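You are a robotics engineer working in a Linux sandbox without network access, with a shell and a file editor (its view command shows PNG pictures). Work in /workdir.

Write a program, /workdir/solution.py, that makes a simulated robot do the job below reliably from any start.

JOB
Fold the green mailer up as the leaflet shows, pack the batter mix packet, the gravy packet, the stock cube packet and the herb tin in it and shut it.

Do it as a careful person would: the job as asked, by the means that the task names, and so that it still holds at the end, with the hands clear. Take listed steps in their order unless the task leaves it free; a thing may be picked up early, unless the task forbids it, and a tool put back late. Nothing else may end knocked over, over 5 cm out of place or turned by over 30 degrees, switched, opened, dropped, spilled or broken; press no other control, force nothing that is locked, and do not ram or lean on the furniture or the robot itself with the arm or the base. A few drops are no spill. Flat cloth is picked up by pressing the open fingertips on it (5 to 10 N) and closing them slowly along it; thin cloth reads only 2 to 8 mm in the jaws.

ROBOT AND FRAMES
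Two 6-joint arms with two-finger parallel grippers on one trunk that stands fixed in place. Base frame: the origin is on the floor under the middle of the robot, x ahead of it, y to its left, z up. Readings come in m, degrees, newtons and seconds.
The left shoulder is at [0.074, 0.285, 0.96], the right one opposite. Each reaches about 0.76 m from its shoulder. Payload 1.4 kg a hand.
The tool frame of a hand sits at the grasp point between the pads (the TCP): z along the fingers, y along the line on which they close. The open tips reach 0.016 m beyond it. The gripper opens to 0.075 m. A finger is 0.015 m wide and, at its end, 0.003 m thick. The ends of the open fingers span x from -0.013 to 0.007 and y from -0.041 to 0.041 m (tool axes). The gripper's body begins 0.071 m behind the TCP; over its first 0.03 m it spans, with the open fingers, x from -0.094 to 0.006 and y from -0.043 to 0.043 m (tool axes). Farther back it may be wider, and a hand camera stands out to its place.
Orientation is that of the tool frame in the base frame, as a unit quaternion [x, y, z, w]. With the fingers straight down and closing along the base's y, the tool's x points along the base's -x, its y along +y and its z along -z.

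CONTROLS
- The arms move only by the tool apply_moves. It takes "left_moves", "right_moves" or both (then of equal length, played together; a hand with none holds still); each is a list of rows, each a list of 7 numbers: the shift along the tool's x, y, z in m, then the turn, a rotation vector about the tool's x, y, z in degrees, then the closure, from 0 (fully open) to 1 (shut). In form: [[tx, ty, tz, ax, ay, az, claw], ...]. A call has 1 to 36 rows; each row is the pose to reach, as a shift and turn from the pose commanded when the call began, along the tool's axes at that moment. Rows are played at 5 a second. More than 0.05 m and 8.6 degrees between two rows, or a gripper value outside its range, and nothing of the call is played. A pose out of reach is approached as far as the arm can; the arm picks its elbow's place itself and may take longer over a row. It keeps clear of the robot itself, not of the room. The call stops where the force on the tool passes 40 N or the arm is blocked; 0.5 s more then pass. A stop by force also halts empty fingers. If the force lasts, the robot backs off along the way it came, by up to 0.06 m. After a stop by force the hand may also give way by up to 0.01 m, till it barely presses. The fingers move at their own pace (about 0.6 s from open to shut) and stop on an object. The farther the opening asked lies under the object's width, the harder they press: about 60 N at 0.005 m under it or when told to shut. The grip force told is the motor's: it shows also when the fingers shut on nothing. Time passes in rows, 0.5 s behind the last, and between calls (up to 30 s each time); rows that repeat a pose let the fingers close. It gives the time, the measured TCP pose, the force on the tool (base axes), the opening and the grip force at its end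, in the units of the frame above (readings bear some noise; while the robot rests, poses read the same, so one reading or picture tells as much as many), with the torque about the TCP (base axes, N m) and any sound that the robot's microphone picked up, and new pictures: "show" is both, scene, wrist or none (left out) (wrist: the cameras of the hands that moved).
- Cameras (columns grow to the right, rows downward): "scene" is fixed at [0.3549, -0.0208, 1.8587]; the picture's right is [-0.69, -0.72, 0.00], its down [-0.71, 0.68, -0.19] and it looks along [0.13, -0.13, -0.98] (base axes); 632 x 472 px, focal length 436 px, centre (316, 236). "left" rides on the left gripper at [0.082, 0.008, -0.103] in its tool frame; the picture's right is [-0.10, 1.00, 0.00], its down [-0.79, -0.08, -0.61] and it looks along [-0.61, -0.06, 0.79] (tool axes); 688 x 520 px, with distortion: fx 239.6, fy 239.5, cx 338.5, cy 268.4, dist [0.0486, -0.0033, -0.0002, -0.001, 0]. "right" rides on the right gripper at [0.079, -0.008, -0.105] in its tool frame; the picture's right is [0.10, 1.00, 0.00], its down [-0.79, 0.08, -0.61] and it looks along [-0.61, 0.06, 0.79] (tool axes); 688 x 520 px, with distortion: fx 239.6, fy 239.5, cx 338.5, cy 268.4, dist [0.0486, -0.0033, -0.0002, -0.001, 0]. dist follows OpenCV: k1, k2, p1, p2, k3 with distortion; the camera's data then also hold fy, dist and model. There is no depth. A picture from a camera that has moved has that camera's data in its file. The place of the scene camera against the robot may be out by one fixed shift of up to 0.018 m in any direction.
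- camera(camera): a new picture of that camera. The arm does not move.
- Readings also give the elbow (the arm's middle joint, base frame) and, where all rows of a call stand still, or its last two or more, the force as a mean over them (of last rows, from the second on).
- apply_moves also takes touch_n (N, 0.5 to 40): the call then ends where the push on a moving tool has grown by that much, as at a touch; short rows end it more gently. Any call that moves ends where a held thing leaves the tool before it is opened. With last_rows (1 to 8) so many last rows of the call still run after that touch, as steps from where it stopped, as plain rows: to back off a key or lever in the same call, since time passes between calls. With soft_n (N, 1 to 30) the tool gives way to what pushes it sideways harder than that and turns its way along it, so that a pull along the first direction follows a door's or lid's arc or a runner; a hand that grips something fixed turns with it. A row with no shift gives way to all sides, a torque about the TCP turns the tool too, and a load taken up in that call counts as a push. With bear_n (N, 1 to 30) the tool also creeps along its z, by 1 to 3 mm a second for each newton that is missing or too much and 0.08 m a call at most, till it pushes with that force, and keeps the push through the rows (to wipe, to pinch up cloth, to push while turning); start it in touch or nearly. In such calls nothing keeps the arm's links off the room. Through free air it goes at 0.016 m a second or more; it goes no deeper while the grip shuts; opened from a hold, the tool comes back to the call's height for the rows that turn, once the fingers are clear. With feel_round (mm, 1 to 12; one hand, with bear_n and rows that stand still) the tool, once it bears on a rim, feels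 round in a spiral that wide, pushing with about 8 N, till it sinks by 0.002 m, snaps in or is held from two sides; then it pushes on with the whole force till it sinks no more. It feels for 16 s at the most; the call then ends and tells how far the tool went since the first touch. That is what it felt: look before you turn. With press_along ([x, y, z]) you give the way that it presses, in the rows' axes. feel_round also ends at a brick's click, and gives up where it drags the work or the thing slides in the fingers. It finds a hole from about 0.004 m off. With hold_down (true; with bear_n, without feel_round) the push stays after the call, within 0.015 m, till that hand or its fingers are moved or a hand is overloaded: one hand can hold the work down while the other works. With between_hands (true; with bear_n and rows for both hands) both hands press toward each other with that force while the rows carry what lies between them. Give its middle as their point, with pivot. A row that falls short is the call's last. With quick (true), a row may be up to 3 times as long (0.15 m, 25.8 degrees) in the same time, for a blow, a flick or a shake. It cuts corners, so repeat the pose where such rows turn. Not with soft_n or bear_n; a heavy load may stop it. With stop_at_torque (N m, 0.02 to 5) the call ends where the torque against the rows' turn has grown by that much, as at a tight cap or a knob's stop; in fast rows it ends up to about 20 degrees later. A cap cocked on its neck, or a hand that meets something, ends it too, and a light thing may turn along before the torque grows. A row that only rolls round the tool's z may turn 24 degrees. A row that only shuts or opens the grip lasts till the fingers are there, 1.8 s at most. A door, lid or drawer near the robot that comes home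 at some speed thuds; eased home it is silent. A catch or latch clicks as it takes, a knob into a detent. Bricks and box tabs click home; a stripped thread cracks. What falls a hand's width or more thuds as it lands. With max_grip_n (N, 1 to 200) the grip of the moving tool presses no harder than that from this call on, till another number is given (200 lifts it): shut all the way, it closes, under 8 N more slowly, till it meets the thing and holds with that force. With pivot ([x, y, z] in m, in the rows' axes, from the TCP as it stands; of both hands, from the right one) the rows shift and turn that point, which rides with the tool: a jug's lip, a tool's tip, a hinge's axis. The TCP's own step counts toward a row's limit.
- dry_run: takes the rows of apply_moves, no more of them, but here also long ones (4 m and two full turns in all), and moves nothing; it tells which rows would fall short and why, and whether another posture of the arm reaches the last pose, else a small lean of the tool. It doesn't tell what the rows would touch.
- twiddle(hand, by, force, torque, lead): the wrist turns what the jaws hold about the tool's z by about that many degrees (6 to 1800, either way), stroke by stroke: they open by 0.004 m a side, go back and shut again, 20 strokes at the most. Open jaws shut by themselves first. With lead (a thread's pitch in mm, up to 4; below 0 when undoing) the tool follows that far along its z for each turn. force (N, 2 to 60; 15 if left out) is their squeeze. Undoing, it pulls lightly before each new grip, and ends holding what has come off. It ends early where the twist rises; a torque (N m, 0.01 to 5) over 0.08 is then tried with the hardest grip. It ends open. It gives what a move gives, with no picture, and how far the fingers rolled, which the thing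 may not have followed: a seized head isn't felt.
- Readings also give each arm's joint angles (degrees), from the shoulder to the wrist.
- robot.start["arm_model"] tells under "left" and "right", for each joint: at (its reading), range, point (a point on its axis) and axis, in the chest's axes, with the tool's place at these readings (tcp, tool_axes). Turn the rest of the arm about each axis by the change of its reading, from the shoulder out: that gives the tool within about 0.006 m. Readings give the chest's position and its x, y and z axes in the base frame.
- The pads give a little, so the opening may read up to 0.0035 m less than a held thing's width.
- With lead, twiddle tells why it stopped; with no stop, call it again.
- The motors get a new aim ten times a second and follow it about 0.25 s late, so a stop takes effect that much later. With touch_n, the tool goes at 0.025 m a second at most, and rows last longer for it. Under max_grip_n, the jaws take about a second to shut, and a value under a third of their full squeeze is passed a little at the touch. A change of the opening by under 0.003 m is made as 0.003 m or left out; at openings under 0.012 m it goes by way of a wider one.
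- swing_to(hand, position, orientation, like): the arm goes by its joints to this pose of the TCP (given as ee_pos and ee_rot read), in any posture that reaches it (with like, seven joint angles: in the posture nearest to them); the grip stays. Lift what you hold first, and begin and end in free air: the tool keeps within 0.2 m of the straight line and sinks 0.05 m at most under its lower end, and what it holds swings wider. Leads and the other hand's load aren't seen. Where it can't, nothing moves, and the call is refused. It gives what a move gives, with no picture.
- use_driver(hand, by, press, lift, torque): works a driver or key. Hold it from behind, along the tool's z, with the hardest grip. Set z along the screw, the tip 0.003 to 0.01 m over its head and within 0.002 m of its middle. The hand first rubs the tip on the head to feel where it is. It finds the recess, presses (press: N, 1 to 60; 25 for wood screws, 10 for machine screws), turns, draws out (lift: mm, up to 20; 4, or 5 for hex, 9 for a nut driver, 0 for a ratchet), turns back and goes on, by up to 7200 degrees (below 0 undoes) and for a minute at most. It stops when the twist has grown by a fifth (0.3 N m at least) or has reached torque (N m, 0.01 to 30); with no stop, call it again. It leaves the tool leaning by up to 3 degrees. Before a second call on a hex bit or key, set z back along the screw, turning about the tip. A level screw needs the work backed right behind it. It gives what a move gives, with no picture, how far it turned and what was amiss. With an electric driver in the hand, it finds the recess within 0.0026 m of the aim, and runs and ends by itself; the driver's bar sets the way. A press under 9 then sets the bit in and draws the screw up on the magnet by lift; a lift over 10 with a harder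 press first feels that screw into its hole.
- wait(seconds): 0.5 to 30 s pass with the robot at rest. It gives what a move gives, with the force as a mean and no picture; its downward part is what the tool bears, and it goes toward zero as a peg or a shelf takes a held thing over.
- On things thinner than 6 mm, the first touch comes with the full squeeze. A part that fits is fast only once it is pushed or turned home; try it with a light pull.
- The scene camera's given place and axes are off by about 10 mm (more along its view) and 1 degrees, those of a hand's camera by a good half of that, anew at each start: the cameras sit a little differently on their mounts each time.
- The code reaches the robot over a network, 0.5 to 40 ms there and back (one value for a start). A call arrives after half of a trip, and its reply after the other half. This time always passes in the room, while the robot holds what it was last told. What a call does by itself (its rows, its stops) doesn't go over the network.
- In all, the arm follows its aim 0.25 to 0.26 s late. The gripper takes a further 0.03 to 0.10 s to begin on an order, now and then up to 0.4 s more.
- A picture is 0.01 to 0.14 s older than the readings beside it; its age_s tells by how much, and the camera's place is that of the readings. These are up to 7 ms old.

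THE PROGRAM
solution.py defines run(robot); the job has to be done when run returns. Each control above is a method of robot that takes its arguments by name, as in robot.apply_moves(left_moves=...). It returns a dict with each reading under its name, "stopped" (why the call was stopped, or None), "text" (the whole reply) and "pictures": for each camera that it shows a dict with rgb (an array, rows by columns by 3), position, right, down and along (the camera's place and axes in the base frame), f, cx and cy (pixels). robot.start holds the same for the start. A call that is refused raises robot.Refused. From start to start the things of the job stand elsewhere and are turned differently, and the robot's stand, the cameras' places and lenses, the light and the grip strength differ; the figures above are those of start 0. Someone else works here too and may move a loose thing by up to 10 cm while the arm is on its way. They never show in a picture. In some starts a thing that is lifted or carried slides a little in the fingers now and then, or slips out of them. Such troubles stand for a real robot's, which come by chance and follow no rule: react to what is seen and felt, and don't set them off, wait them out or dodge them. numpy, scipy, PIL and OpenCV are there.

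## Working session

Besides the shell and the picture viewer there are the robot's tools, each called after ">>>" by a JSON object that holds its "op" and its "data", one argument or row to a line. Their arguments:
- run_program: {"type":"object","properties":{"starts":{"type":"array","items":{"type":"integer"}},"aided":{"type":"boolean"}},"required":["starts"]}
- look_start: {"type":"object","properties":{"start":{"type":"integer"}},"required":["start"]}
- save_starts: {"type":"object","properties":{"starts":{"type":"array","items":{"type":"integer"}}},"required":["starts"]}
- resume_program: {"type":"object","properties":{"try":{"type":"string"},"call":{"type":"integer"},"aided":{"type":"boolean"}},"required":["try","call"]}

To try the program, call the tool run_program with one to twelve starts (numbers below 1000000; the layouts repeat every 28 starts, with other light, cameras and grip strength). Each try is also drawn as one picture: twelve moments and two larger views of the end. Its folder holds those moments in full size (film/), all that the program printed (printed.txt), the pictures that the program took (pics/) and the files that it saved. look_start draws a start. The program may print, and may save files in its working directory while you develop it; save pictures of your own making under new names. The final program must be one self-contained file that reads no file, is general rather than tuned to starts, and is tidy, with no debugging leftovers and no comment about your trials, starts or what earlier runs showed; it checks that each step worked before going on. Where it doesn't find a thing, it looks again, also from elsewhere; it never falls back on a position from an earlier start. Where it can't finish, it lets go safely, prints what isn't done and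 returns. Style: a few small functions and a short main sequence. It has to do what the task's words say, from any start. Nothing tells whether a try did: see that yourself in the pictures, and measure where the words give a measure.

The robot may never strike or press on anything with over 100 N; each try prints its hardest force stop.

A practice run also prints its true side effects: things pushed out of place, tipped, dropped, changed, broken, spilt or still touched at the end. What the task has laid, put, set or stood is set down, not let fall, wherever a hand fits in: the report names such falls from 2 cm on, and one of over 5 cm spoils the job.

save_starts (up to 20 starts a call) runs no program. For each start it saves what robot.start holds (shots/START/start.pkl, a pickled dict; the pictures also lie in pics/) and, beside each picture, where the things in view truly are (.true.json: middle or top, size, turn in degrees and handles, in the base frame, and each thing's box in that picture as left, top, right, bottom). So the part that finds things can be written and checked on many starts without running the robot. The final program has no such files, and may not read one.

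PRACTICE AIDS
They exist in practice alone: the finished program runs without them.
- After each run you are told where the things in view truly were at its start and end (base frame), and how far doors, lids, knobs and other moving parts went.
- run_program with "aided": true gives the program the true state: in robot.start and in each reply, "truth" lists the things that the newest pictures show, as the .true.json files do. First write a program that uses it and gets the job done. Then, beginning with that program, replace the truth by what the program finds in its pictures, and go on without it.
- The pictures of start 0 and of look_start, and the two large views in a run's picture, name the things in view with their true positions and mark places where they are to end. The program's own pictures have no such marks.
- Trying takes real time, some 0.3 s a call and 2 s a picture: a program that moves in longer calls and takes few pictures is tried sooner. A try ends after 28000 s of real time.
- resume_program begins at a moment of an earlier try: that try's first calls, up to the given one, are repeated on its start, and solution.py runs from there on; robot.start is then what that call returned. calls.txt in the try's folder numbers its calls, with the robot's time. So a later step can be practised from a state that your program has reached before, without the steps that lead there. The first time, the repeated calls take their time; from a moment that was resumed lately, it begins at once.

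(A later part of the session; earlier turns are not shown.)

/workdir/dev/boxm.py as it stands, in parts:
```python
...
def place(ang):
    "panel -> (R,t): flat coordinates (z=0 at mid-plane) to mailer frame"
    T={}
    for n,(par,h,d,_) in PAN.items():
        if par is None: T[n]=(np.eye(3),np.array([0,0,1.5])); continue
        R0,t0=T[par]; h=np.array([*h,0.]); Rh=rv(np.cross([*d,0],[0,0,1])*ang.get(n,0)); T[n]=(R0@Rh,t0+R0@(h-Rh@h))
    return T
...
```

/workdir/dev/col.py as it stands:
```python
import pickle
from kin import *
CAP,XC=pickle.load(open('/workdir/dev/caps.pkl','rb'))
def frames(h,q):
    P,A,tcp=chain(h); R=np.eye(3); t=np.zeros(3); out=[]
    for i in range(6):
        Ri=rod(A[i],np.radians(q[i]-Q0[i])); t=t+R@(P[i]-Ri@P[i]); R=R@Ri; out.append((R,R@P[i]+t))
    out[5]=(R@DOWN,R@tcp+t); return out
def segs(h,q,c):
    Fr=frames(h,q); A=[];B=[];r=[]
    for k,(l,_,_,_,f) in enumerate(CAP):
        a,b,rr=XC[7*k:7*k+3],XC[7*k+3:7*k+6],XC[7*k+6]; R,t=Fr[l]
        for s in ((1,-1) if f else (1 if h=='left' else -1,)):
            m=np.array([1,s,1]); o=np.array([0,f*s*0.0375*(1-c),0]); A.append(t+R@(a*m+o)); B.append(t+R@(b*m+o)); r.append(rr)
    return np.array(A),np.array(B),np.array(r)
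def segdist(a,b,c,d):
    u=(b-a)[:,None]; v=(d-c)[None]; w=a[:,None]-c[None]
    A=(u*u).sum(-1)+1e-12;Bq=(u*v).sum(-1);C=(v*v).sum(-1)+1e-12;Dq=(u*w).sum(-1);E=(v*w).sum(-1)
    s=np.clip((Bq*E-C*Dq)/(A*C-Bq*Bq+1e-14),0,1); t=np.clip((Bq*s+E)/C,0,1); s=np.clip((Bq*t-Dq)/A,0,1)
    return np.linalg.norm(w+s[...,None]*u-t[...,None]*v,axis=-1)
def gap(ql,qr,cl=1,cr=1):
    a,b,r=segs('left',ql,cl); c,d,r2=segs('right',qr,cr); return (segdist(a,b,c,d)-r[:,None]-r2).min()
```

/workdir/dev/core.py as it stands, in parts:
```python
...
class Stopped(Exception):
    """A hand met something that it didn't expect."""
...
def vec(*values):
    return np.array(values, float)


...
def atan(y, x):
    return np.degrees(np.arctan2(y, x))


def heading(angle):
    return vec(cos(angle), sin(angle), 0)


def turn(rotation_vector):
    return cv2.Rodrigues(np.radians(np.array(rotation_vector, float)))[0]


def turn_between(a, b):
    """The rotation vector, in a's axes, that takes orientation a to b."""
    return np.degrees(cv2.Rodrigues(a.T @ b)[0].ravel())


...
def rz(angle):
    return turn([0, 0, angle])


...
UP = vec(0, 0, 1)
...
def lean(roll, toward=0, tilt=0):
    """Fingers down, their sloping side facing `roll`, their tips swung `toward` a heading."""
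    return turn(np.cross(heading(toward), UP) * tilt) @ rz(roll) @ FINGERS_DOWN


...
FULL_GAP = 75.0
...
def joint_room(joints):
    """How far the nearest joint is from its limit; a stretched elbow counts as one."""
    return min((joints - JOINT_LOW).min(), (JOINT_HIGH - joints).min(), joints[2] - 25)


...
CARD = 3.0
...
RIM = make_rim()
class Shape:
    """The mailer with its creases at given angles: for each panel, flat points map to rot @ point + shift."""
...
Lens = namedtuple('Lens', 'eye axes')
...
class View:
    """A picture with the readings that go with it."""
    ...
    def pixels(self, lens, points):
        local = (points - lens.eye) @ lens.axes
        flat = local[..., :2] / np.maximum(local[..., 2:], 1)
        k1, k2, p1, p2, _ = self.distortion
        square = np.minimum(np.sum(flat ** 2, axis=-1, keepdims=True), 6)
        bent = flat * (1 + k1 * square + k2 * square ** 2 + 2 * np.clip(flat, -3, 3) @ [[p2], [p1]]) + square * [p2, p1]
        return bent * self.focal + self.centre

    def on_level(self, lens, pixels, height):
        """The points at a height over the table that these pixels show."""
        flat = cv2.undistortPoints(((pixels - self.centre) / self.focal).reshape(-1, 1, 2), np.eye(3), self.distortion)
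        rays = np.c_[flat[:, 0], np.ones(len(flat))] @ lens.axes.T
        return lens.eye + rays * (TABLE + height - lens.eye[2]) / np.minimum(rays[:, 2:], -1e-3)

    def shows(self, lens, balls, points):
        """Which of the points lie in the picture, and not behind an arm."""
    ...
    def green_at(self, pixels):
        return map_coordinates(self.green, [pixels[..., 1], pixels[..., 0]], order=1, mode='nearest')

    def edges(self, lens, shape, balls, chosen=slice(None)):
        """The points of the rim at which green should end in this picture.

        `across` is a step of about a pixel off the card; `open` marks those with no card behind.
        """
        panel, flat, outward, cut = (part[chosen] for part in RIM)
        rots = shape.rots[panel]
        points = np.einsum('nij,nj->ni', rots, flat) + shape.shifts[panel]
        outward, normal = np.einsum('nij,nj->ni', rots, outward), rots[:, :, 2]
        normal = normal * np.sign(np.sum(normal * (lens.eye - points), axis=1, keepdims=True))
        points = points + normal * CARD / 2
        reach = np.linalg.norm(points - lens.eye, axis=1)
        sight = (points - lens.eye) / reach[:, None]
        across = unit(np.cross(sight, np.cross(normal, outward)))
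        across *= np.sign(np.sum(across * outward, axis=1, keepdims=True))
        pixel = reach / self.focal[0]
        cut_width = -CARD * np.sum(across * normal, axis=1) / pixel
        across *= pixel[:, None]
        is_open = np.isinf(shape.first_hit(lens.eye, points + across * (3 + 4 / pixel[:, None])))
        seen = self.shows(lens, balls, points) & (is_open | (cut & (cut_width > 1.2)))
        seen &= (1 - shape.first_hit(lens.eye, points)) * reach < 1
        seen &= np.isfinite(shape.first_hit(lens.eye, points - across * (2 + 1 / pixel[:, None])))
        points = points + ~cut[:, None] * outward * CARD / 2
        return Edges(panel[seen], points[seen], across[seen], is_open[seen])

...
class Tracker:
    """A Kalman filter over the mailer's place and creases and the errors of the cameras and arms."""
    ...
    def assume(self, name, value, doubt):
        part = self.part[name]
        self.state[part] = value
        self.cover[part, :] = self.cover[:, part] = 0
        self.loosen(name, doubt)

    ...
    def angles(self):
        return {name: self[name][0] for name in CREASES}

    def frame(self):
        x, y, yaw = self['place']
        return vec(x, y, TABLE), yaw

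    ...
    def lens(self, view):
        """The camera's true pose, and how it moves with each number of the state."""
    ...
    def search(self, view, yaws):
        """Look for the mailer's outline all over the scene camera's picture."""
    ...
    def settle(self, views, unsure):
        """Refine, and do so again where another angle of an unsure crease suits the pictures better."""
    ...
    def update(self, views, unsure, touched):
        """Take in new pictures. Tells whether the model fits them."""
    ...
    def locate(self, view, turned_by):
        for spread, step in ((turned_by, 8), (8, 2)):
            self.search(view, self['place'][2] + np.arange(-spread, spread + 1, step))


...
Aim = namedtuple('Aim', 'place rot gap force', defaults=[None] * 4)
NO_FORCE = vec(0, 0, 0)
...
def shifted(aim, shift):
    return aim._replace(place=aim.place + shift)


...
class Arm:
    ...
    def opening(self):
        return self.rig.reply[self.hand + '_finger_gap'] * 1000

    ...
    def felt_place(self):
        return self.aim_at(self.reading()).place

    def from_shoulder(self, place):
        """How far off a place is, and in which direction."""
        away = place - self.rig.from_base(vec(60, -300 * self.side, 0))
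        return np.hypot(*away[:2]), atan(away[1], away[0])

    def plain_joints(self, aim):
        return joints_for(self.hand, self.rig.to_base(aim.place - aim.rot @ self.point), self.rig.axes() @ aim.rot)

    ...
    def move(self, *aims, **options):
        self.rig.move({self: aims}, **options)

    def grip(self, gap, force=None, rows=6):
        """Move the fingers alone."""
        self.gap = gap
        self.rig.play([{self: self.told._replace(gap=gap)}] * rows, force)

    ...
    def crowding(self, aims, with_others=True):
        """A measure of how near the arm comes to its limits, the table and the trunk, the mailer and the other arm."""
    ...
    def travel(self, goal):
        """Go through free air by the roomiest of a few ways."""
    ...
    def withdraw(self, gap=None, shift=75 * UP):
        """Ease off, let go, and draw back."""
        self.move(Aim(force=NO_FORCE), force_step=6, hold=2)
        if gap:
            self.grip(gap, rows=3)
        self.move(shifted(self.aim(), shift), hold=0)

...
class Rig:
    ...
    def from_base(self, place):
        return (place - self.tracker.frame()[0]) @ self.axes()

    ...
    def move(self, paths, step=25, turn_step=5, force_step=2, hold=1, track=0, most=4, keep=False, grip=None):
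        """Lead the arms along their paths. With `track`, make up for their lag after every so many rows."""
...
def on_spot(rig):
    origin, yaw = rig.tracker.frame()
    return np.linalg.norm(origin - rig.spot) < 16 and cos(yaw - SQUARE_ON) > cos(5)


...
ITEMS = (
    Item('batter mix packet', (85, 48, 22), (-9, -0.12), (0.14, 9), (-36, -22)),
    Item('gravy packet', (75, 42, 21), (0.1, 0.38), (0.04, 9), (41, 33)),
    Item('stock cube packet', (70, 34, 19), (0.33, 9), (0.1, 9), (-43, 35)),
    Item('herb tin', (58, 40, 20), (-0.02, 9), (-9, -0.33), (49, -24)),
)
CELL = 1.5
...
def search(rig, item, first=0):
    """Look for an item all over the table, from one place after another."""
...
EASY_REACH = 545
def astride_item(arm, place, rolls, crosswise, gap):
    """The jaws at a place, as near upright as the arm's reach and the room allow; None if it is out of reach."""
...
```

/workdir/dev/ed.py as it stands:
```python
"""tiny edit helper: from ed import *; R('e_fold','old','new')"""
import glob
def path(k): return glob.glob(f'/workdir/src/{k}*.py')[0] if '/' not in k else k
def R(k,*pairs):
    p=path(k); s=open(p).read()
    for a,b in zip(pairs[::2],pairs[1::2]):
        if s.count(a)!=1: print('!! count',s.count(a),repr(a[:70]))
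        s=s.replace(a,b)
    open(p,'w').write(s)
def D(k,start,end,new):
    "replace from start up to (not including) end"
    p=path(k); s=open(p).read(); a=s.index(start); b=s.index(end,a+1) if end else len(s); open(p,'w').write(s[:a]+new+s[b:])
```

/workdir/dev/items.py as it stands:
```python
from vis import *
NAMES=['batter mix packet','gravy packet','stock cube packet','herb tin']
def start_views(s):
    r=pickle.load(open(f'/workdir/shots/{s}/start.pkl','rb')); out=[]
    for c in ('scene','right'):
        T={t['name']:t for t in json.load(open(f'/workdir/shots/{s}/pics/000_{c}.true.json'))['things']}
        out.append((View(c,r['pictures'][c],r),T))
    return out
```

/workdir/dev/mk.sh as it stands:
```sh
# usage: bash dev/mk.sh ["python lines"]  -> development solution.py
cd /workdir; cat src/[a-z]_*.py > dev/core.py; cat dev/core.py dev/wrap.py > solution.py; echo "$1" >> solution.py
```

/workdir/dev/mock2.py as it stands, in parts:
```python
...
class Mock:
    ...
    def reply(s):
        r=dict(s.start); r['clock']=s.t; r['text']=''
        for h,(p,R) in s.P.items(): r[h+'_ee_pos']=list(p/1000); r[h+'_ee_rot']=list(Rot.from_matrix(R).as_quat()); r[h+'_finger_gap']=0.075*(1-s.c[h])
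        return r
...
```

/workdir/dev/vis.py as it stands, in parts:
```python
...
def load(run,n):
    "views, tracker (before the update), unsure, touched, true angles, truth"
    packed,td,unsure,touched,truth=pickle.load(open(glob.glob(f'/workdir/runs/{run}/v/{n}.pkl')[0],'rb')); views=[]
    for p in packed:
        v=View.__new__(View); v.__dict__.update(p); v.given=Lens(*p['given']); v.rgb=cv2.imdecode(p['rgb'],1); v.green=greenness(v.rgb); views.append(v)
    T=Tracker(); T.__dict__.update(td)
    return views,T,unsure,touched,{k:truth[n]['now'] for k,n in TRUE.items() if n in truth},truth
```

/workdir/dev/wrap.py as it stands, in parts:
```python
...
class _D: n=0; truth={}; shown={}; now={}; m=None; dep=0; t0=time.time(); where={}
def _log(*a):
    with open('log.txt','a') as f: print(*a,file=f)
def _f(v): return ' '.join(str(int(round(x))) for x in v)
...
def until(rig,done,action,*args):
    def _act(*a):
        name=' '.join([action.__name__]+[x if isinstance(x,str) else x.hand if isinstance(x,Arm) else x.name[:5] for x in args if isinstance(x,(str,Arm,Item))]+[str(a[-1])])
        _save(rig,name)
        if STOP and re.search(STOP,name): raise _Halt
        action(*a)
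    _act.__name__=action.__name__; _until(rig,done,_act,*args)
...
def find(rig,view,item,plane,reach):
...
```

View /workdir/view/p.png

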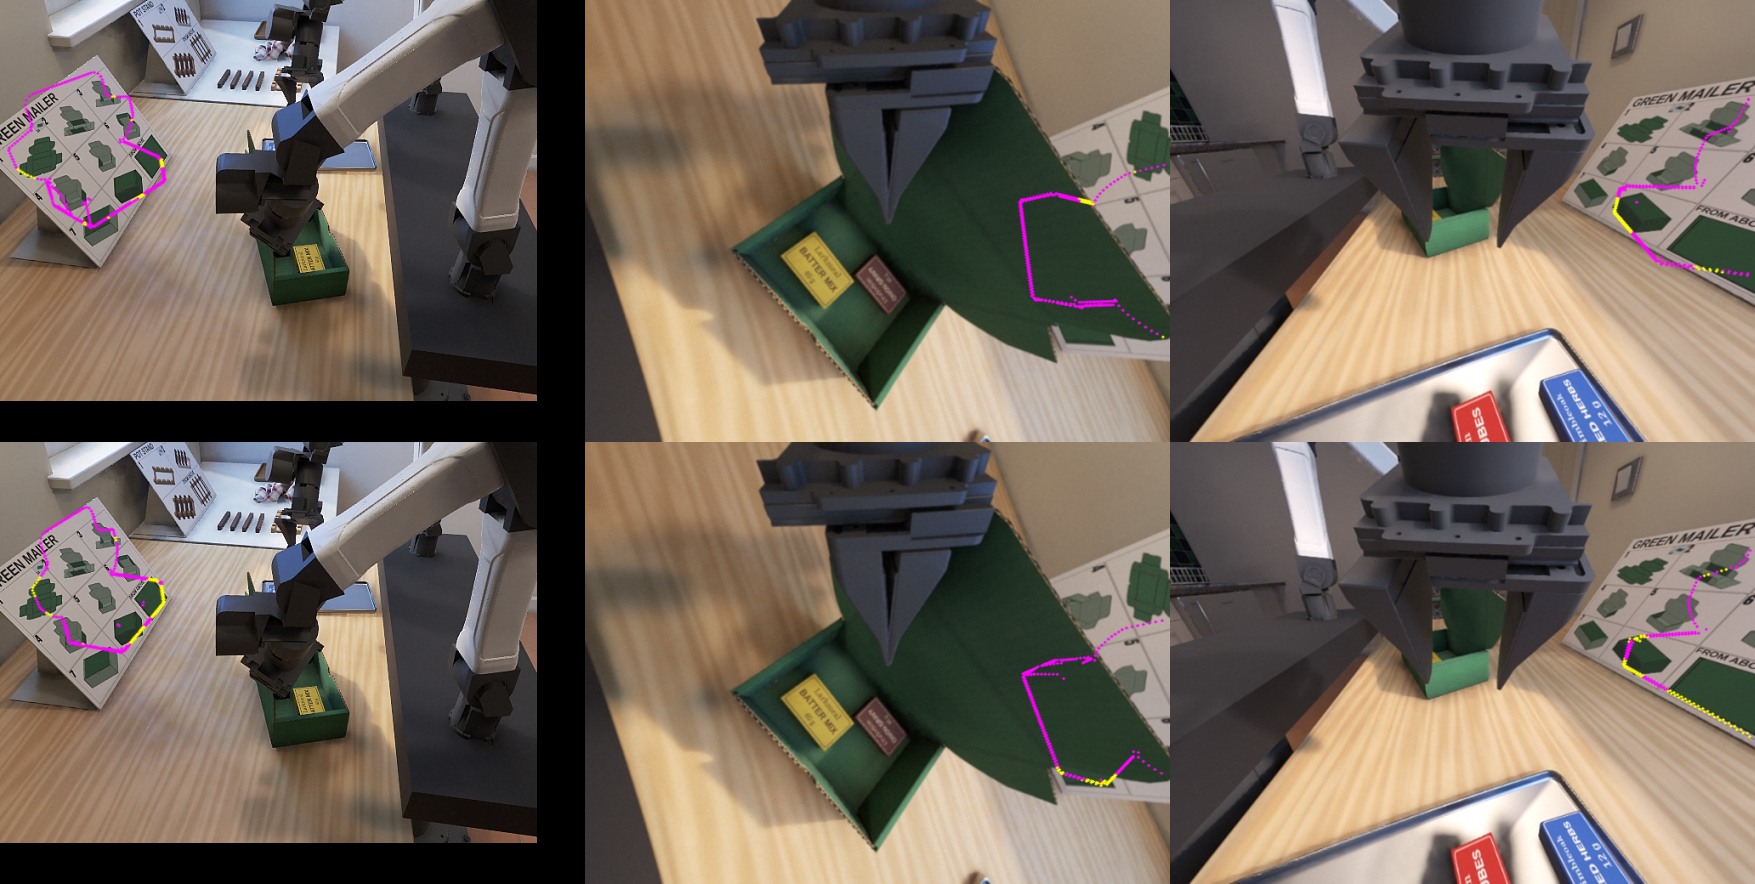

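```bash
cd /workdir; cp -r src src_109; cd dev; python3 - <<'E'
from ed import *
D('c',"    def search(self, view, yaws):","    def settle(",'''    def locate(self, views, reach, turned_by):
        """Try the mailer all round its last place, and take the pose that puts most of it on green and least on wood."""
        shape = Shape(self.angles())
        points = (np.einsum('nij,nj->ni', shape.rots[RIM.panel], RIM.flat - 4 * RIM.outward) + shape.shifts[RIM.panel])[::7]
        for steps in (np.linspace(-1, 1, 25), np.linspace(-0.1, 0.1, 9)):
            origin, yaw = self.frame()
            spots, yaws = origin + reach * vec(*((x, y, 0) for x in steps for y in steps)), yaw + turned_by * steps
            scores = np.zeros((len(yaws), len(spots)))
            for view in views:
                for score, yaw in zip(scores, yaws):
                    green = view.green_at(view.pixels(self.lens(view)[0], spots[:, None] + points @ rz(yaw).T))
                    score += np.sum(green > 0.07, axis=1) - np.sum(green < -0.04, axis=1)
            row, column = np.unravel_index(np.argmax(scores), scores.shape)
            self.assume('place', [*spots[column, :2], yaws[row]], vec(20, 20, 5))

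''')
D('c',"\n    def locate(self, view, turned_by):",None,"")
D('c',"    def on_level(","    def shows(","")
R('c',"self.locate(views[0], 48)","self.locate(views, 170, 60)","order=1, mode='nearest')","order=1)")
R('e',"rig.tracker.locate(View('scene', rig.reply['pictures']['scene'], rig.reply), 180)","rig.tracker.locate([View('scene', rig.reply['pictures']['scene'], rig.reply)], 260, 180)")
E
cd ..; bash dev/mk.sh; cd dev; python3 - <<'E'
from items import *
views,T,unsure,touched,ang,truth=load('109_start9',679)
t0=time.time(); T.locate(views,170,60); print(T['place'],time.time()-t0)
views,T,unsure,touched,ang,truth=load('109_start9',679); print(T.update(views,unsure,touched),T['place'])
for s in range(28):
    v,t=start_views(s)[0]; T=Tracker(); T.assume('place',[385,180,-90],vec(20,20,5)); T.locate([v],260,180); m=t.get('green mailer')
    if m: print(s,np.round(T['place']-vec(m['centre'][0]*1000,m['centre'][1]*1000,m['yaw'])),end='; ')
    else: print(s,'?',T['place'].round(),end='; ')
# relocation from 100 mm off in saved full looks
rng=np.random.default_rng(1); out=[]
for run in ('101_start9','104_start9','105_start9','108_start9','092_start21','092_start7','109_start9'):
    for f in sorted(glob.glob(f'/workdir/runs/{run}/v/*.pkl')):
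        views,T,unsure,touched,ang,truth=load(run,os.path.basename(f)[:-4])
        if len(views)<2 or rng.random()<.4: continue
        if not T.update(views,unsure,touched): continue
        p=T['place'].copy(); T.state[T.part['place']]+=100*heading(rng.uniform(0,360))+UP*rng.uniform(-25,25)
        ok=T.update(views,[],False); out.append(f"{run[:3]}#{os.path.basename(f)[:-4]}:{int(ok)}:{abs(T['place']-p).max():.0f}")
print(); print(*out)
E
```

```text
[346.58 166.82 -72.38] 0.7824752330780029
True [343.36 162.41 -72.24]
0 [14. 19. -3.]; 1 [ 121.   60. -116.]; 2 [ 108.  -11. -113.]; 3 [  60.   70. -120.]; 4 [102.  18. 121.]; 5 [ 118.  -45. -120.]; 6 [ 103.   10. -116.]; 7 [ 116.  -75. -100.]; 8 [  61.   93. -116.]; 9 [ 1. -3. -1.]; 10 [-5. 14. -1.]; 11 [ 83. -53. 126.]; 12 [-10.  28.   1.]; 13 [   2.  132. -118.]; 14 [12. 11.  0.]; 15 [ 76. -55. 123.]; 16 [  95.  -78. -132.]; 17 [ -9. -22.   1.]; 18 [  93.   56. -114.]; 19 [22. -6. -2.]; 20 [  97.   50. -122.]; 21 [-20. -27.  -4.]; 22 [11. 23.  1.]; 23 [17. -0.  0.]; 24 [  71.   -1. -116.]; 25 [ -4. -27.  -0.]; 26 [ -3. -17.   0.]; 27 [  28.   74. -120.]; 
101#100:1:0 101#126:1:0 101#176:1:0 101#252:1:0 101#294:1:0 101#367:1:0 101#394:1:0 101#406:1:0 101#451:1:0 104#446:1:0 104#454:1:0 104#471:0:270 104#492:0:219 104#525:0:59 104#533:0:55 104#564:1:90 104#594:1:89 105#592:1:90 105#651:1:89 105#685:1:90 105#737:1:0 092#10:1:0 092#20:1:1 092#39:1:0 092#5:1:0 092#60:1:0 092#10:1:0 092#44:1:0 092#70:1:0 109#558:1:89 109#591:1:0 109#626:1:0
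```

```bash
cd /workdir/dev; python3 - <<'E'
from ed import *
D('c',"    def locate(","    def settle(",'''    def locate(self, views, reach, turned_by):
        """Try the mailer all round its last place, and take the pose that covers the most green and the least wood."""
        outlines = Shape(self.angles()).outlines()
        for steps in (np.linspace(-1, 1, 15), np.linspace(-0.15, 0.15, 11)):
            origin, yaw = self.frame()
            spots, yaws = origin + reach * vec(*((x, y, 0) for x in steps for y in steps)), yaw + turned_by * steps
            scores = [sum(view.green_within(self.lens(view)[0], [spots[:, None] + outline @ rz(-yaw) for outline in outlines])
                          for view in views) for yaw in yaws]
            row, column = divmod(np.argmax(scores), len(spots))
            self.assume('place', [*spots[column, :2], yaws[row]], vec(20, 20, 5))

''')
R('c',"order=1)","order=1, mode='nearest')","    def edges(self, lens,",'''    def green_within(self, lens, outlines):
        """For each of several sets of outlines, by how much the green within them outweighs the wood."""
        evidence = cv2.resize(np.float32(self.green > 0.07) - (self.green < -0.04), None, None, 0.25, 0.25, cv2.INTER_AREA)
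        scores = []
        for polygons in zip(*(np.int32(np.clip(self.pixels(lens, outline), -9999, 9999) / 4) for outline in outlines)):
            covered = np.zeros_like(evidence)
            for polygon in polygons:
                cv2.fillConvexPoly(covered, polygon, 1)
            scores.append(np.vdot(covered, evidence))
        return vec(*scores) / np.sqrt(np.sum(evidence > 0) + 1)

    def edges(self, lens,''')
E
cd ..; bash dev/mk.sh; cd dev; cat > loctest.py <<'E'
from items import *
views,T,unsure,touched,ang,truth=load('109_start9',679)
t0=time.time(); T.locate(views,170,60); print(T['place'],time.time()-t0)
for s in range(28):
    v,t=start_views(s)[0]; T=Tracker(); T.assume('place',[385,180,-90],vec(20,20,5)); T.locate([v],260,180); m=t.get('green mailer')
    if m: print(s,*np.round(T['place']-vec(m['centre'][0]*1000,m['centre'][1]*1000,m['yaw'])).astype(int),end='; ')
rng=np.random.default_rng(1); out=[]
for run in sys.argv[1:]:
    for f in sorted(glob.glob(f'/workdir/runs/{run}/v/*.pkl')):
        views,T,unsure,touched,ang,truth=load(run,os.path.basename(f)[:-4])
        if len(views)<2 or rng.random()<.4: continue
        if not T.update(views,unsure,touched): continue
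        p=T['place'].copy(); T.state[T.part['place']]+=100*heading(rng.uniform(0,360))+UP*rng.uniform(-25,25)
        ok=T.update(views,[],False); out.append(f"{run[:3]}#{os.path.basename(f)[:-4]}:{int(ok)}:{abs(T['place']-p).max():.0f}")
print(); print(*out)
E
python3 loctest.py 101_start9 104_start9 105_start9 108_start9 092_start21 109_start9
```

```text
[344.68 160.46 -73.21] 0.5614840984344482
0 8 9 -3; 1 14 16 -1; 2 0 -4 0; 3 -13 0 0; 4 5 -6 -2; 5 18 -48 -2; 6 -2 -10 2; 7 16 -18 1; 8 -13 5 0; 9 -1 -4 -1; 10 -5 8 -1; 11 -7 18 2; 12 -16 26 0; 13 -3 20 -2; 14 10 5 0; 15 -4 19 -2; 16 1 0 2; 17 -6 -23 1; 18 5 1 0; 19 20 -7 -1; 20 23 -7 3; 21 -13 -29 0; 22 6 17 -1; 23 21 1 -2; 24 -30 -13 -1; 25 -10 -22 -1; 26 -11 -14 -3; 27 -38 0 0; 
101#100:1:0 101#126:1:0 101#176:1:0 101#252:1:0 101#294:1:0 101#367:1:0 101#394:1:0 101#406:1:0 101#451:1:0 104#446:1:0 104#454:1:0 104#471:1:0 104#492:1:0 104#525:1:0 104#533:1:0 104#564:1:0 104#594:1:0 105#592:1:0 105#651:1:0 105#685:1:0 105#737:1:0 092#10:1:0 092#20:1:1 092#39:1:0 092#5:1:0 092#60:1:0 109#558:1:0 109#664:1:1
```

```bash
cd /workdir/dev; python3 - <<'E'
from ed import *
R('d',"self.spot, self.listening_to, self.clicks = None, None, Counter()","self.spot, self.listening_to, self.clicks, self.taken = None, None, Counter(), set()",
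"""    def expect(self, crease""","""    def lens(self, view):
        eye, axes = self.tracker.lens(view)[0]
        return Lens(self.from_base(eye), self.axes().T @ axes)

    def expect(self, crease""")
R('f',"""    eye, axes = rig.tracker.lens(view)[0]
    lens = Lens(rig.from_base(eye), rig.axes().T @ axes)
""","    lens = rig.lens(view)\n","np.log(unlettered + np.float32(60))","np.log(np.float32(unlettered) + 15 + 0.23 * np.percentile(unlettered, 85))")
D('f',"def astride_item(",None,'''def astride_item(arm, place, rolls, crosswise, gap):
    """The jaws at a place, as near upright as the arm's reach and the room allow; None if it is out of reach."""
    def cost(option):
        tilt, cross, aim = option
        by_mailer = (arm.crowding([aim]) - arm.crowding([aim], False)) * (gap > 0)
        return abs(tilt - 12) + 3 * abs(cross) + (by_mailer + arm.crowding([shifted(aim, 60 * UP)], False)) / 10

    def in_reach(option):
        return all(joint_room(arm.plain_joints(shifted(option[2], height * UP))) > 4 for height in (0, 60))

    options = [(tilt, cross, Aim(place, turn(heading(roll) * cross) @ lean(roll, roll, tilt), gap))
               for roll in rolls for cross in crosswise for tilt in range(-12, 37, 4)]
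    return min(filter(in_reach, options), key=cost, default=[None])[-1]


def taking(arm, item, top):
    """The open jaws astride an item or, if it is too far off for that, the shut ones on its top."""
    yaw, (_, bearing) = atan(top.rot[1, 0], top.rot[0, 0]), arm.from_shoulder(top.place)
    return (astride_item(arm, vec(*top.place[:2], 4), (yaw, yaw + 180), range(-8, 9, 4), item.size[1] + 26)
            or Aim(top.place, lean(bearing + 70, bearing, 50), 0))


def close_in(rig, item, top):
    """Go over an item till the hand's camera shows it right below. Gives the aim that takes it."""
    for _ in range(4):
        aim = taking(rig.right, item, top)
        rig.right.travel(shifted(aim, 25 * UP - 40 * aim.rot[:, 2]))
        last, top = top, find(rig, rig.view('right'), item, top, (150, 150))
        if not top:
            break
        if np.linalg.norm(top.place - last.place) < 10 and abs(turn_between(last.rot, top.rot)[2]) < 8:
            return Aim(aim.place + top.place - last.place, top.rot @ last.rot.T @ aim.rot, aim.gap)
    raise Stopped(f"the {item.name} isn't where it was seen")


def lower(arm, aim):
    """Go down along the fingers till they touch, or what they hold does. Gives their height."""
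    arm.move(shifted(aim, 10 * UP - 28 * aim.rot[:, 2]), step=15, track=2, hold=3)
    arm.move(aim, Aim(force=-UP), step=6, track=2, most=1)
    return arm.felt_place()[2]


def draw_nearer(arm, aim):
    distance, bearing = arm.from_shoulder(aim.place)
    lower(arm, aim)
    arm.move(Aim(force=-3 * UP), Aim(aim.place - heading(bearing) * (distance - EASY_REACH + 30)), step=8, track=3, most=2)
    arm.withdraw()


def pick_up(arm, item, aim):
    height = lower(arm, aim)
    if height > 19:
        raise Stopped(f"the fingers don't get down beside the {item.name}")
    arm.move(Aim(vec(*aim.place[:2], height + 2), force=NO_FORCE), keep=True)
    arm.grip(0, 12)
    if not item.size[2] - 5 < arm.opening() < item.size[1] + 7:
        raise Stopped(f'the jaws missed the {item.name}')
    arm.rig.taken.add(item)
    arm.move(shifted(arm.aim(), 55 * UP), step=15)


def set_down(arm, aim):
    lower(arm, aim)
    arm.withdraw(arm.opening() + 10, -100 * aim.rot[:, 2])


def set_in(arm, item):
    """Carry an item to its slot and set it down, the hand leaning away from the lid."""
    slot = vec(*item.slot, CARD + 1)
    aim = astride_item(arm, slot, [180], [-14 * (slot[1] > 0)], 0) or Aim(slot, lean(180, 150, 30), 0)
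    for go, goal in ((arm.travel, Aim(vec(190, 0, 95), aim.rot, 0)), (arm.approach, shifted(aim, -98 * aim.rot[:, 2])),
                     (lambda aim: set_down(arm, aim), aim)):
        if arm.opening() < 10:
            raise Stopped(f'the {item.name} slipped out')
        go(goal)


def pack_item(rig, item, effort):
    arm, aim = rig.right, close_in(rig, item, search(rig, item, effort))
    if not aim.gap:
        return draw_nearer(arm, aim)
    pick_up(arm, item, aim)
    try:
        set_in(arm, item)
    except Stopped:
        if arm.gap == 0 and arm.opening() > 10:
            arm.travel(Aim(aim.place + 60 * UP, aim.rot, 0))
            set_down(arm, aim._replace(gap=0))
        raise


def is_packed(rig, item):
    if item not in rig.taken:
        return False
    rig.right.travel(Aim(vec(10, -10, 115), lean(180, 175, 14), FULL_GAP))
    view = rig.view('right')
    inside = likeness(view, rig.lens(view), item, Aim(24 * UP, np.eye(3)), (96, 63))
    return np.sum(inside > 0) * CELL ** 2 > 0.35 * item.size[0] * item.size[1]


def pack(rig):
    """Bring the mailer within the right hand's reach, and pack first what is easy to reach."""
    folding_spot, rig.spot = rig.spot, rig.spot - vec(0, 130, 0)
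    for item in sorted(ITEMS, key=lambda item: max(rig.right.from_shoulder(search(rig, item).place)[0], EASY_REACH)):
        until(rig, lambda: on_spot(rig), carry_to_spot)
        until(rig, lambda: is_packed(rig, item), pack_item, item)
    rig.spot = folding_spot
''')
R('/workdir/dev/wrap.py',"_find=find\n","""_like=likeness
def likeness(view,lens,item,plane,reach):
    e=_like(view,lens,item,plane,reach)
    if reach[0]==96:
        x,m=_D.truth.get(item.name),_D.truth.get('green mailer'); t=f'PACK #{_D.n} {item.name[:5]} share {np.sum(e>0)*CELL**2/item.size[0]/item.size[1]:.2f}'
        if x and m: t+=f" off({_f((rz(-m['yaw'])@(vec(*x['centre'])-m['centre'])*1000-vec(*item.slot,item.size[2]/2+1.5)))} y{(x['yaw']-m['yaw']+90)%180-90:.0f} t{x['tilt']})"
        os.makedirs('f',exist_ok=True); cv2.imwrite(f'f/{_D.n}_in.png',view.rgb[...,::-1]); _log(t)
    return e
_find=find
""","""    if x and m and reach[0]<30 and top: t+=f" PACK off({_f((rz(-m['yaw'])@(vec(*x['centre'])-m['centre'])*1000-vec(*item.slot,item.size[2]/2+1.5)))} y{(x['yaw']-m['yaw']+90)%180-90:.0f} t{x['tilt']})"\n""","")
E
cd ..; bash dev/mk.sh "
def _pk(rig):
    for item in sorted(ITEMS, key=lambda item: max(rig.right.from_shoulder(search(rig, item).place)[0], EASY_REACH)):
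        until(rig, lambda: is_packed(rig, item), pack_item, item)
STEPS=STEPS[:3]+(('pack',_pk),)
STOP=r'front.* [2]\$'"
```

```text
(no output)
```

>>> {"op": "run_program", "data": {
  "starts": [7,13,20,21],
  "aided": true
}}

```text
start 7: the program ran to its end; ended at 158 s after 106 calls; force stops 0; side effects: kit box is still touched; picture: runs/110_start7/film.png
truly, at the start (base frame, m): green mailer middle [0.451, 0.272, 0.741], turned -142.0 degrees; batter mix packet middle [0.659, -0.172, 0.755], turned -89.0 degrees; green mailer inside top [0.453, 0.269, 0.743], turned -142.0 degrees; gravy packet middle [0.585, -0.17, 0.754], turned -94.0 degrees; stock cube packet middle [0.511, -0.167, 0.753], turned -90.0 degrees; herb tin middle [0.437, -0.164, 0.754], turned -95.0 degrees; green mailer right inner wall middle [0.283, 0.141, 0.741], turned to 0.0 degrees (shut 90.0, open 0.0); green mailer right wall top middle [0.311, 0.163, 0.741], turned to 0.0 degrees (shut 90.0, open 0.0); green mailer right outer wall middle [0.339, 0.185, 0.741], turned to 0.0 degrees (shut 90.0, open 0.0); green mailer right back ear middle [0.404, 0.112, 0.741], turned to 0.0 degrees (shut 90.0, open 0.0); green mailer right front ear middle [0.284, 0.266, 0.741], turned to -0.0 degrees (shut 90.0, open 0.0); green mailer right lid wing middle [0.477, 0.042, 0.741], turned to 0.0 degrees (shut 90.0, open 0.0); green mailer back wall middle [0.512, 0.194, 0.741], turned to -0.0 degrees (shut 90.0, open 0.0); green mailer front wall middle [0.39, 0.35, 0.741], turned to 0.0 degrees (shut 90.0, open 0.0); green mailer lid middle [0.572, 0.117, 0.741], turned to 0.0 degrees (shut 90.0, open 0.0); pot stand frame middle [0.555, -0.565, 0.749], turned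 -90.0 degrees
truly, at the end (base frame, m): green mailer middle [0.39, 0.174, 0.741], turned -98.0 degrees; batter mix packet middle [0.659, -0.172, 0.755], turned -89.0 degrees; green mailer inside top [0.393, 0.173, 0.743], turned -98.0 degrees; gravy packet middle [0.585, -0.17, 0.754], turned -94.0 degrees; stock cube packet middle [0.511, -0.167, 0.753], turned -90.0 degrees; herb tin middle [0.437, -0.164, 0.754], turned -95.0 degrees; green mailer right outer wall middle [0.369, 0.035, 0.742], turned to 0.1 degrees (shut 90.0, open 0.0); green mailer back wall middle [0.488, 0.16, 0.742], turned to 0.0 degrees (shut 90.0, open 0.0); green mailer right back ear middle [0.467, 0.026, 0.742], turned to 0.1 degrees (shut 90.0, open 0.0); green mailer right wall top middle [0.364, -0.001, 0.742], turned to 0.0 degrees (shut 90.0, open 0.0); green mailer front wall middle [0.292, 0.188, 0.742], turned to 0.1 degrees (shut 90.0, open 0.0); green mailer right front ear middle [0.273, 0.055, 0.742], turned to 0.0 degrees (shut 90.0, open 0.0); green mailer right inner wall middle [0.359, -0.036, 0.742], turned to 0.0 degrees (shut 90.0, open 0.0); green mailer lid middle [0.584, 0.146, 0.742], turned to -0.0 degrees (shut 90.0, open 0.0); green mailer left wall top middle [0.415, 0.349, 0.742], turned to 0.1 degrees (shut 90.0, open 0.0); green mailer right lid wing middle [0.568, 0.025, 0.742], turned to 0.0 degrees (shut 90.0, open 0.0)
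truly, parts that move: green mailer right inner wall turns from 90 (shut) to 0 (open) degrees: 0 at the start, 0 to 0 on the way, 0 at the end; green mailer right wall top turns from 90 (shut) to 0 (open) degrees: 0 at the start, 0 to 0 on the way, 0 at the end; green mailer right outer wall turns from 90 (shut) to 0 (open) degrees: 0 at the start, 0 to 0.1 on the way, 0.1 at the end; green mailer right back ear turns from 90 (shut) to 0 (open) degrees: 0 at the start, 0 to 0.1 on the way, 0.1 at the end; green mailer right front ear turns from 90 (shut) to 0 (open) degrees: -0 at the start, -0 to -0 on the way, 0 at the end; green mailer right lid wing turns from 90 (shut) to 0 (open) degrees: 0 at the start, 0 to 0 on the way, 0 at the end; green mailer back wall turns from 90 (shut) to 0 (open) degrees: -0 at the start, -0 to -0 on the way, 0 at the end; green mailer front wall turns from 90 (shut) to 0 (open) degrees: 0 at the start, 0 to 7.6 on the way, 0.1 at the end
== #106 lift_front_edge 2 t=158 real=226

start 13: the program ran to its end; ended at 162 s after 112 calls; force stops 0; side effects: none; picture: runs/110_start13/film.png
truly, at the start (base frame, m): green mailer middle [0.454, 0.107, 0.741], turned -37.0 degrees; batter mix packet middle [0.509, -0.339, 0.755], turned 94.0 degrees; green mailer inside top [0.457, 0.11, 0.743], turned -37.0 degrees; gravy packet middle [0.583, -0.337, 0.754], turned 89.0 degrees; stock cube packet middle [0.657, -0.336, 0.753], turned 93.0 degrees; herb tin middle [0.731, -0.334, 0.754], turned 88.0 degrees; green mailer left front ear middle [0.288, 0.111, 0.741], turned to -0.0 degrees (shut 90.0, open 0.0); green mailer front wall middle [0.394, 0.029, 0.741], turned to 0.0 degrees (shut 90.0, open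 0.0); green mailer left outer wall middle [0.342, 0.193, 0.741], turned to 0.0 degrees (shut 90.0, open 0.0); green mailer left wall top middle [0.314, 0.215, 0.741], turned to 0.0 degrees (shut 90.0, open 0.0); green mailer left inner wall middle [0.286, 0.236, 0.741], turned to 0.0 degrees (shut 90.0, open 0.0); green mailer right front ear middle [0.502, -0.052, 0.741], turned to -0.0 degrees (shut 90.0, open 0.0); green mailer left back ear middle [0.407, 0.267, 0.741], turned to 0.0 degrees (shut 90.0, open 0.0); green mailer right outer wall middle [0.566, 0.022, 0.741], turned to 0.0 degrees (shut 90.0, open 0.0); green mailer back wall middle [0.515, 0.186, 0.741], turned to -0.0 degrees (shut 90.0, open 0.0); green mailer right wall top middle [0.595, 0.0, 0.741], turned to 0.0 degrees (shut 90.0, open 0.0)
truly, at the end (base frame, m): green mailer middle [0.384, 0.165, 0.741], turned -90.0 degrees; batter mix packet middle [0.509, -0.339, 0.755], turned 94.0 degrees; green mailer inside top [0.388, 0.165, 0.743], turned -90.0 degrees; gravy packet middle [0.583, -0.337, 0.754], turned 89.0 degrees; stock cube packet middle [0.657, -0.336, 0.753], turned 93.0 degrees; herb tin middle [0.731, -0.334, 0.754], turned 88.0 degrees; green mailer left front ear middle [0.301, 0.295, 0.773], turned to -32.5 degrees (shut 90.0, open 0.0); green mailer left wall top middle [0.385, 0.342, 0.742], turned to 0.0 degrees (shut 90.0, open 0.0); green mailer left outer wall middle [0.384, 0.306, 0.742], turned to 0.0 degrees (shut 90.0, open 0.0); green mailer left inner wall middle [0.385, 0.377, 0.742], turned to 0.0 degrees (shut 90.0, open 0.0); green mailer right inner wall middle [0.383, -0.047, 0.742], turned to -0.0 degrees (shut 90.0, open 0.0); green mailer left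 back ear middle [0.482, 0.299, 0.742], turned to 0.1 degrees (shut 90.0, open 0.0); green mailer right wall top middle [0.383, -0.012, 0.742], turned to 0.2 degrees (shut 90.0, open 0.0); green mailer front wall middle [0.317, 0.165, 0.774], turned to 89.3 degrees (shut 90.0, open 0.0); green mailer right outer wall middle [0.383, 0.024, 0.742], turned to 0.0 degrees (shut 90.0, open 0.0); green mailer right front ear middle [0.3, 0.035, 0.773], turned to -32.5 degrees (shut 90.0, open 0.0)
truly, parts that move: green mailer left front ear turns from 90 (shut) to 0 (open) degrees: -0 at the start, -65.6 to -0 on the way, -32.5 at the end; green mailer front wall turns from 90 (shut) to 0 (open) degrees: 0 at the start, 0 to 157.4 on the way, 89.3 at the end; green mailer left outer wall turns from 90 (shut) to 0 (open) degrees: 0 at the start, 0 to 0.1 on the way, 0 at the end; green mailer left wall top turns from 90 (shut) to 0 (open) degrees: 0 at the start, 0 to 0 on the way, 0 at the end; green mailer left inner wall turns from 90 (shut) to 0 (open) degrees: 0 at the start, 0 to 0 on the way, 0 at the end; green mailer right front ear turns from 90 (shut) to 0 (open) degrees: -0 at the start, -65.6 to 1 on the way, -32.5 at the end; green mailer left back ear turns from 90 (shut) to 0 (open) degrees: 0 at the start, 0 to 0.1 on the way, 0.1 at the end; green mailer right outer wall turns from 90 (shut) to 0 (open) degrees: 0 at the start, 0 to 0.1 on the way, 0 at the end
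EXC error("OpenCV(4.12.0) /io/opencv/modules/imgproc/src/templmatch.cpp:1168: error: (-215:Assertion failed) (depth == CV_8U || depth == CV_32F) && type == _templ.type() && _img.dims() <= 2 in functio

start 20: the program ran to its end; ended at 163 s after 99 calls; force stops 0; side effects: none; picture: runs/110_start20/film.png
truly, at the start (base frame, m): green mailer middle [0.34, 0.195, 0.741], turned -93.0 degrees; batter mix packet middle [0.244, -0.121, 0.755], turned -1.0 degrees; green mailer inside top [0.344, 0.195, 0.743], turned -93.0 degrees; gravy packet middle [0.239, -0.195, 0.754], turned -7.0 degrees; stock cube packet middle [0.233, -0.269, 0.753], turned -2.0 degrees; herb tin middle [0.227, -0.343, 0.754], turned -8.0 degrees; green mailer right front ear middle [0.235, 0.066, 0.741], turned to -0.0 degrees (shut 90.0, open 0.0); green mailer right outer wall middle [0.333, 0.054, 0.741], turned to 0.0 degrees (shut 90.0, open 0.0); green mailer right wall top middle [0.331, 0.019, 0.741], turned to 0.0 degrees (shut 90.0, open 0.0); green mailer right inner wall middle [0.329, -0.017, 0.741], turned to 0.0 degrees (shut 90.0, open 0.0); small steel tray middle [0.236, -0.229, 0.746], turned -5.0 degrees; green mailer front wall middle [0.242, 0.201, 0.741], turned to 0.0 degrees (shut 90.0, open 0.0); green mailer right back ear middle [0.431, 0.055, 0.741], turned to 0.0 degrees (shut 90.0, open 0.0); green mailer back wall middle [0.439, 0.19, 0.741], turned to -0.0 degrees (shut 90.0, open 0.0); green mailer right lid wing middle [0.531, 0.063, 0.741], turned to 0.0 degrees (shut 90.0, open 0.0); green mailer left front ear middle [0.25, 0.335, 0.741], turned to -0.0 degrees (shut 90.0, open 0.0)
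truly, at the end (base frame, m): green mailer middle [0.363, 0.223, 0.741], turned -87.0 degrees; batter mix packet middle [0.244, -0.121, 0.755], turned -1.0 degrees; green mailer inside top [0.367, 0.223, 0.743], turned -87.0 degrees; gravy packet middle [0.239, -0.195, 0.754], turned -7.0 degrees; stock cube packet middle [0.233, -0.269, 0.753], turned -2.0 degrees; herb tin middle [0.227, -0.343, 0.754], turned -8.0 degrees; green mailer left front ear middle [0.274, 0.348, 0.773], turned to -38.5 degrees (shut 90.0, open 0.0); green mailer left wall top middle [0.356, 0.4, 0.742], turned to 0.0 degrees (shut 90.0, open 0.0); green mailer left outer wall middle [0.357, 0.364, 0.742], turned to 0.0 degrees (shut 90.0, open 0.0); green mailer left inner wall middle [0.354, 0.435, 0.742], turned to -0.0 degrees (shut 90.0, open 0.0); green mailer left back ear middle [0.455, 0.362, 0.742], turned to 0.0 degrees (shut 90.0, open 0.0); green mailer front wall middle [0.298, 0.22, 0.774], turned to 91.4 degrees (shut 90.0, open 0.0); green mailer right inner wall middle [0.373, 0.011, 0.742], turned to -0.0 degrees (shut 90.0, open 0.0); green mailer right wall top middle [0.371, 0.046, 0.742], turned to 0.0 degrees (shut 90.0, open 0.0); small steel tray middle [0.236, -0.229, 0.746], turned -5.0 degrees; green mailer back wall middle [0.463, 0.228, 0.741], turned to -0.0 degrees (shut 90.0, open 0.0)
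truly, parts that move: green mailer right front ear turns from 90 (shut) to 0 (open) degrees: -0 at the start, -72.8 to -0 on the way, -38.5 at the end; green mailer right outer wall turns from 90 (shut) to 0 (open) degrees: 0 at the start, 0 to 0.1 on the way, 0 at the end; green mailer right wall top turns from 90 (shut) to 0 (open) degrees: 0 at the start, 0 to 0 on the way, 0 at the end; green mailer right inner wall turns from 90 (shut) to 0 (open) degrees: 0 at the start, 0 to 0 on the way, -0 at the end; green mailer front wall turns from 90 (shut) to 0 (open) degrees: 0 at the start, 0 to 159.5 on the way, 91.4 at the end; green mailer right back ear turns from 90 (shut) to 0 (open) degrees: 0 at the start, 0 to 0 on the way, 0 at the end; green mailer back wall turns from 90 (shut) to 0 (open) degrees: -0 at the start, -0 to -0 on the way, -0 at the end; green mailer right lid wing turns from 90 (shut) to 0 (open) degrees: 0 at the start, 0 to 0 on the way, 0 at the end
EXC error("OpenCV(4.12.0) /io/opencv/modules/imgproc/src/templmatch.cpp:1168: error: (-215:Assertion failed) (depth == CV_8U || depth == CV_32F) && type == _templ.type() && _img.dims() <= 2 in functio

start 21: the program ran to its end; ended at 122 s after 75 calls; force stops 0; side effects: kit box is still touched; picture: runs/110_start21/film.png
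truly, at the start (base frame, m): green mailer middle [0.414, 0.092, 0.741], turned -101.0 degrees; batter mix packet middle [0.533, -0.244, 0.755], turned -33.0 degrees; green mailer inside top [0.418, 0.091, 0.743], turned -101.0 degrees; gravy packet middle [0.489, -0.304, 0.754], turned -38.0 degrees; stock cube packet middle [0.445, -0.363, 0.753], turned -34.0 degrees; herb tin middle [0.401, -0.423, 0.754], turned -39.0 degrees; green mailer right front ear middle [0.291, -0.021, 0.741], turned to -0.0 degrees (shut 90.0, open 0.0); green mailer front wall middle [0.317, 0.112, 0.741], turned to 0.0 degrees (shut 90.0, open 0.0); green mailer right outer wall middle [0.386, -0.046, 0.741], turned to 0.0 degrees (shut 90.0, open 0.0); green mailer right wall top middle [0.378, -0.081, 0.741], turned to 0.0 degrees (shut 90.0, open 0.0); green mailer right inner wall middle [0.371, -0.116, 0.741], turned to 0.0 degrees (shut 90.0, open 0.0); green mailer right back ear middle [0.483, -0.06, 0.741], turned to 0.0 degrees (shut 90.0, open 0.0); small steel tray middle [0.469, -0.331, 0.746], turned -36.0 degrees; green mailer left front ear middle [0.345, 0.243, 0.741], turned to -0.0 degrees (shut 90.0, open 0.0); green mailer back wall middle [0.511, 0.072, 0.741], turned to -0.0 degrees (shut 90.0, open 0.0); green mailer left outer wall middle [0.442, 0.23, 0.741], turned to 0.0 degrees (shut 90.0, open 0.0)
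truly, at the end (base frame, m): green mailer middle [0.377, 0.178, 0.741], turned -87.0 degrees; batter mix packet middle [0.533, -0.244, 0.755], turned -33.0 degrees; green mailer inside top [0.381, 0.178, 0.743], turned -87.0 degrees; gravy packet middle [0.489, -0.304, 0.754], turned -38.0 degrees; stock cube packet middle [0.445, -0.363, 0.753], turned -34.0 degrees; herb tin middle [0.401, -0.423, 0.754], turned -39.0 degrees; green mailer back wall middle [0.476, 0.183, 0.742], turned to 0.0 degrees (shut 90.0, open 0.0); green mailer right outer wall middle [0.385, 0.037, 0.742], turned to 0.0 degrees (shut 90.0, open 0.0); green mailer right back ear middle [0.482, 0.048, 0.742], turned to 0.0 degrees (shut 90.0, open 0.0); green mailer right wall top middle [0.387, 0.001, 0.742], turned to 0.0 degrees (shut 90.0, open 0.0); green mailer front wall middle [0.279, 0.172, 0.742], turned to 0.0 degrees (shut 90.0, open 0.0); green mailer right front ear middle [0.287, 0.038, 0.742], turned to 0.0 degrees (shut 90.0, open 0.0); green mailer right inner wall middle [0.388, -0.034, 0.742], turned to 0.0 degrees (shut 90.0, open 0.0); green mailer lid middle [0.573, 0.188, 0.742], turned to -0.0 degrees (shut 90.0, open 0.0); green mailer left wall top middle [0.368, 0.354, 0.742], turned to 0.0 degrees (shut 90.0, open 0.0); green mailer right lid wing middle [0.581, 0.067, 0.742], turned to 0.0 degrees (shut 90.0, open 0.0)
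truly, parts that move: green mailer right front ear turns from 90 (shut) to 0 (open) degrees: -0 at the start, -0 to -0 on the way, 0 at the end; green mailer front wall turns from 90 (shut) to 0 (open) degrees: 0 at the start, 0 to 0.1 on the way, 0 at the end; green mailer right outer wall turns from 90 (shut) to 0 (open) degrees: 0 at the start, 0 to 0 on the way, 0 at the end; green mailer right wall top turns from 90 (shut) to 0 (open) degrees: 0 at the start, 0 to 0 on the way, 0 at the end; green mailer right inner wall turns from 90 (shut) to 0 (open) degrees: 0 at the start, 0 to 0 on the way, 0 at the end; green mailer right back ear turns from 90 (shut) to 0 (open) degrees: 0 at the start, 0 to 0 on the way, 0 at the end; green mailer left front ear turns from 90 (shut) to 0 (open) degrees: -0 at the start, -0 to -0 on the way, 0 at the end; green mailer back wall turns from 90 (shut) to 0 (open) degrees: -0 at the start, -0 to -0 on the way, 0 at the end
== #75 lift_front_edge 2 t=122 real=172
```

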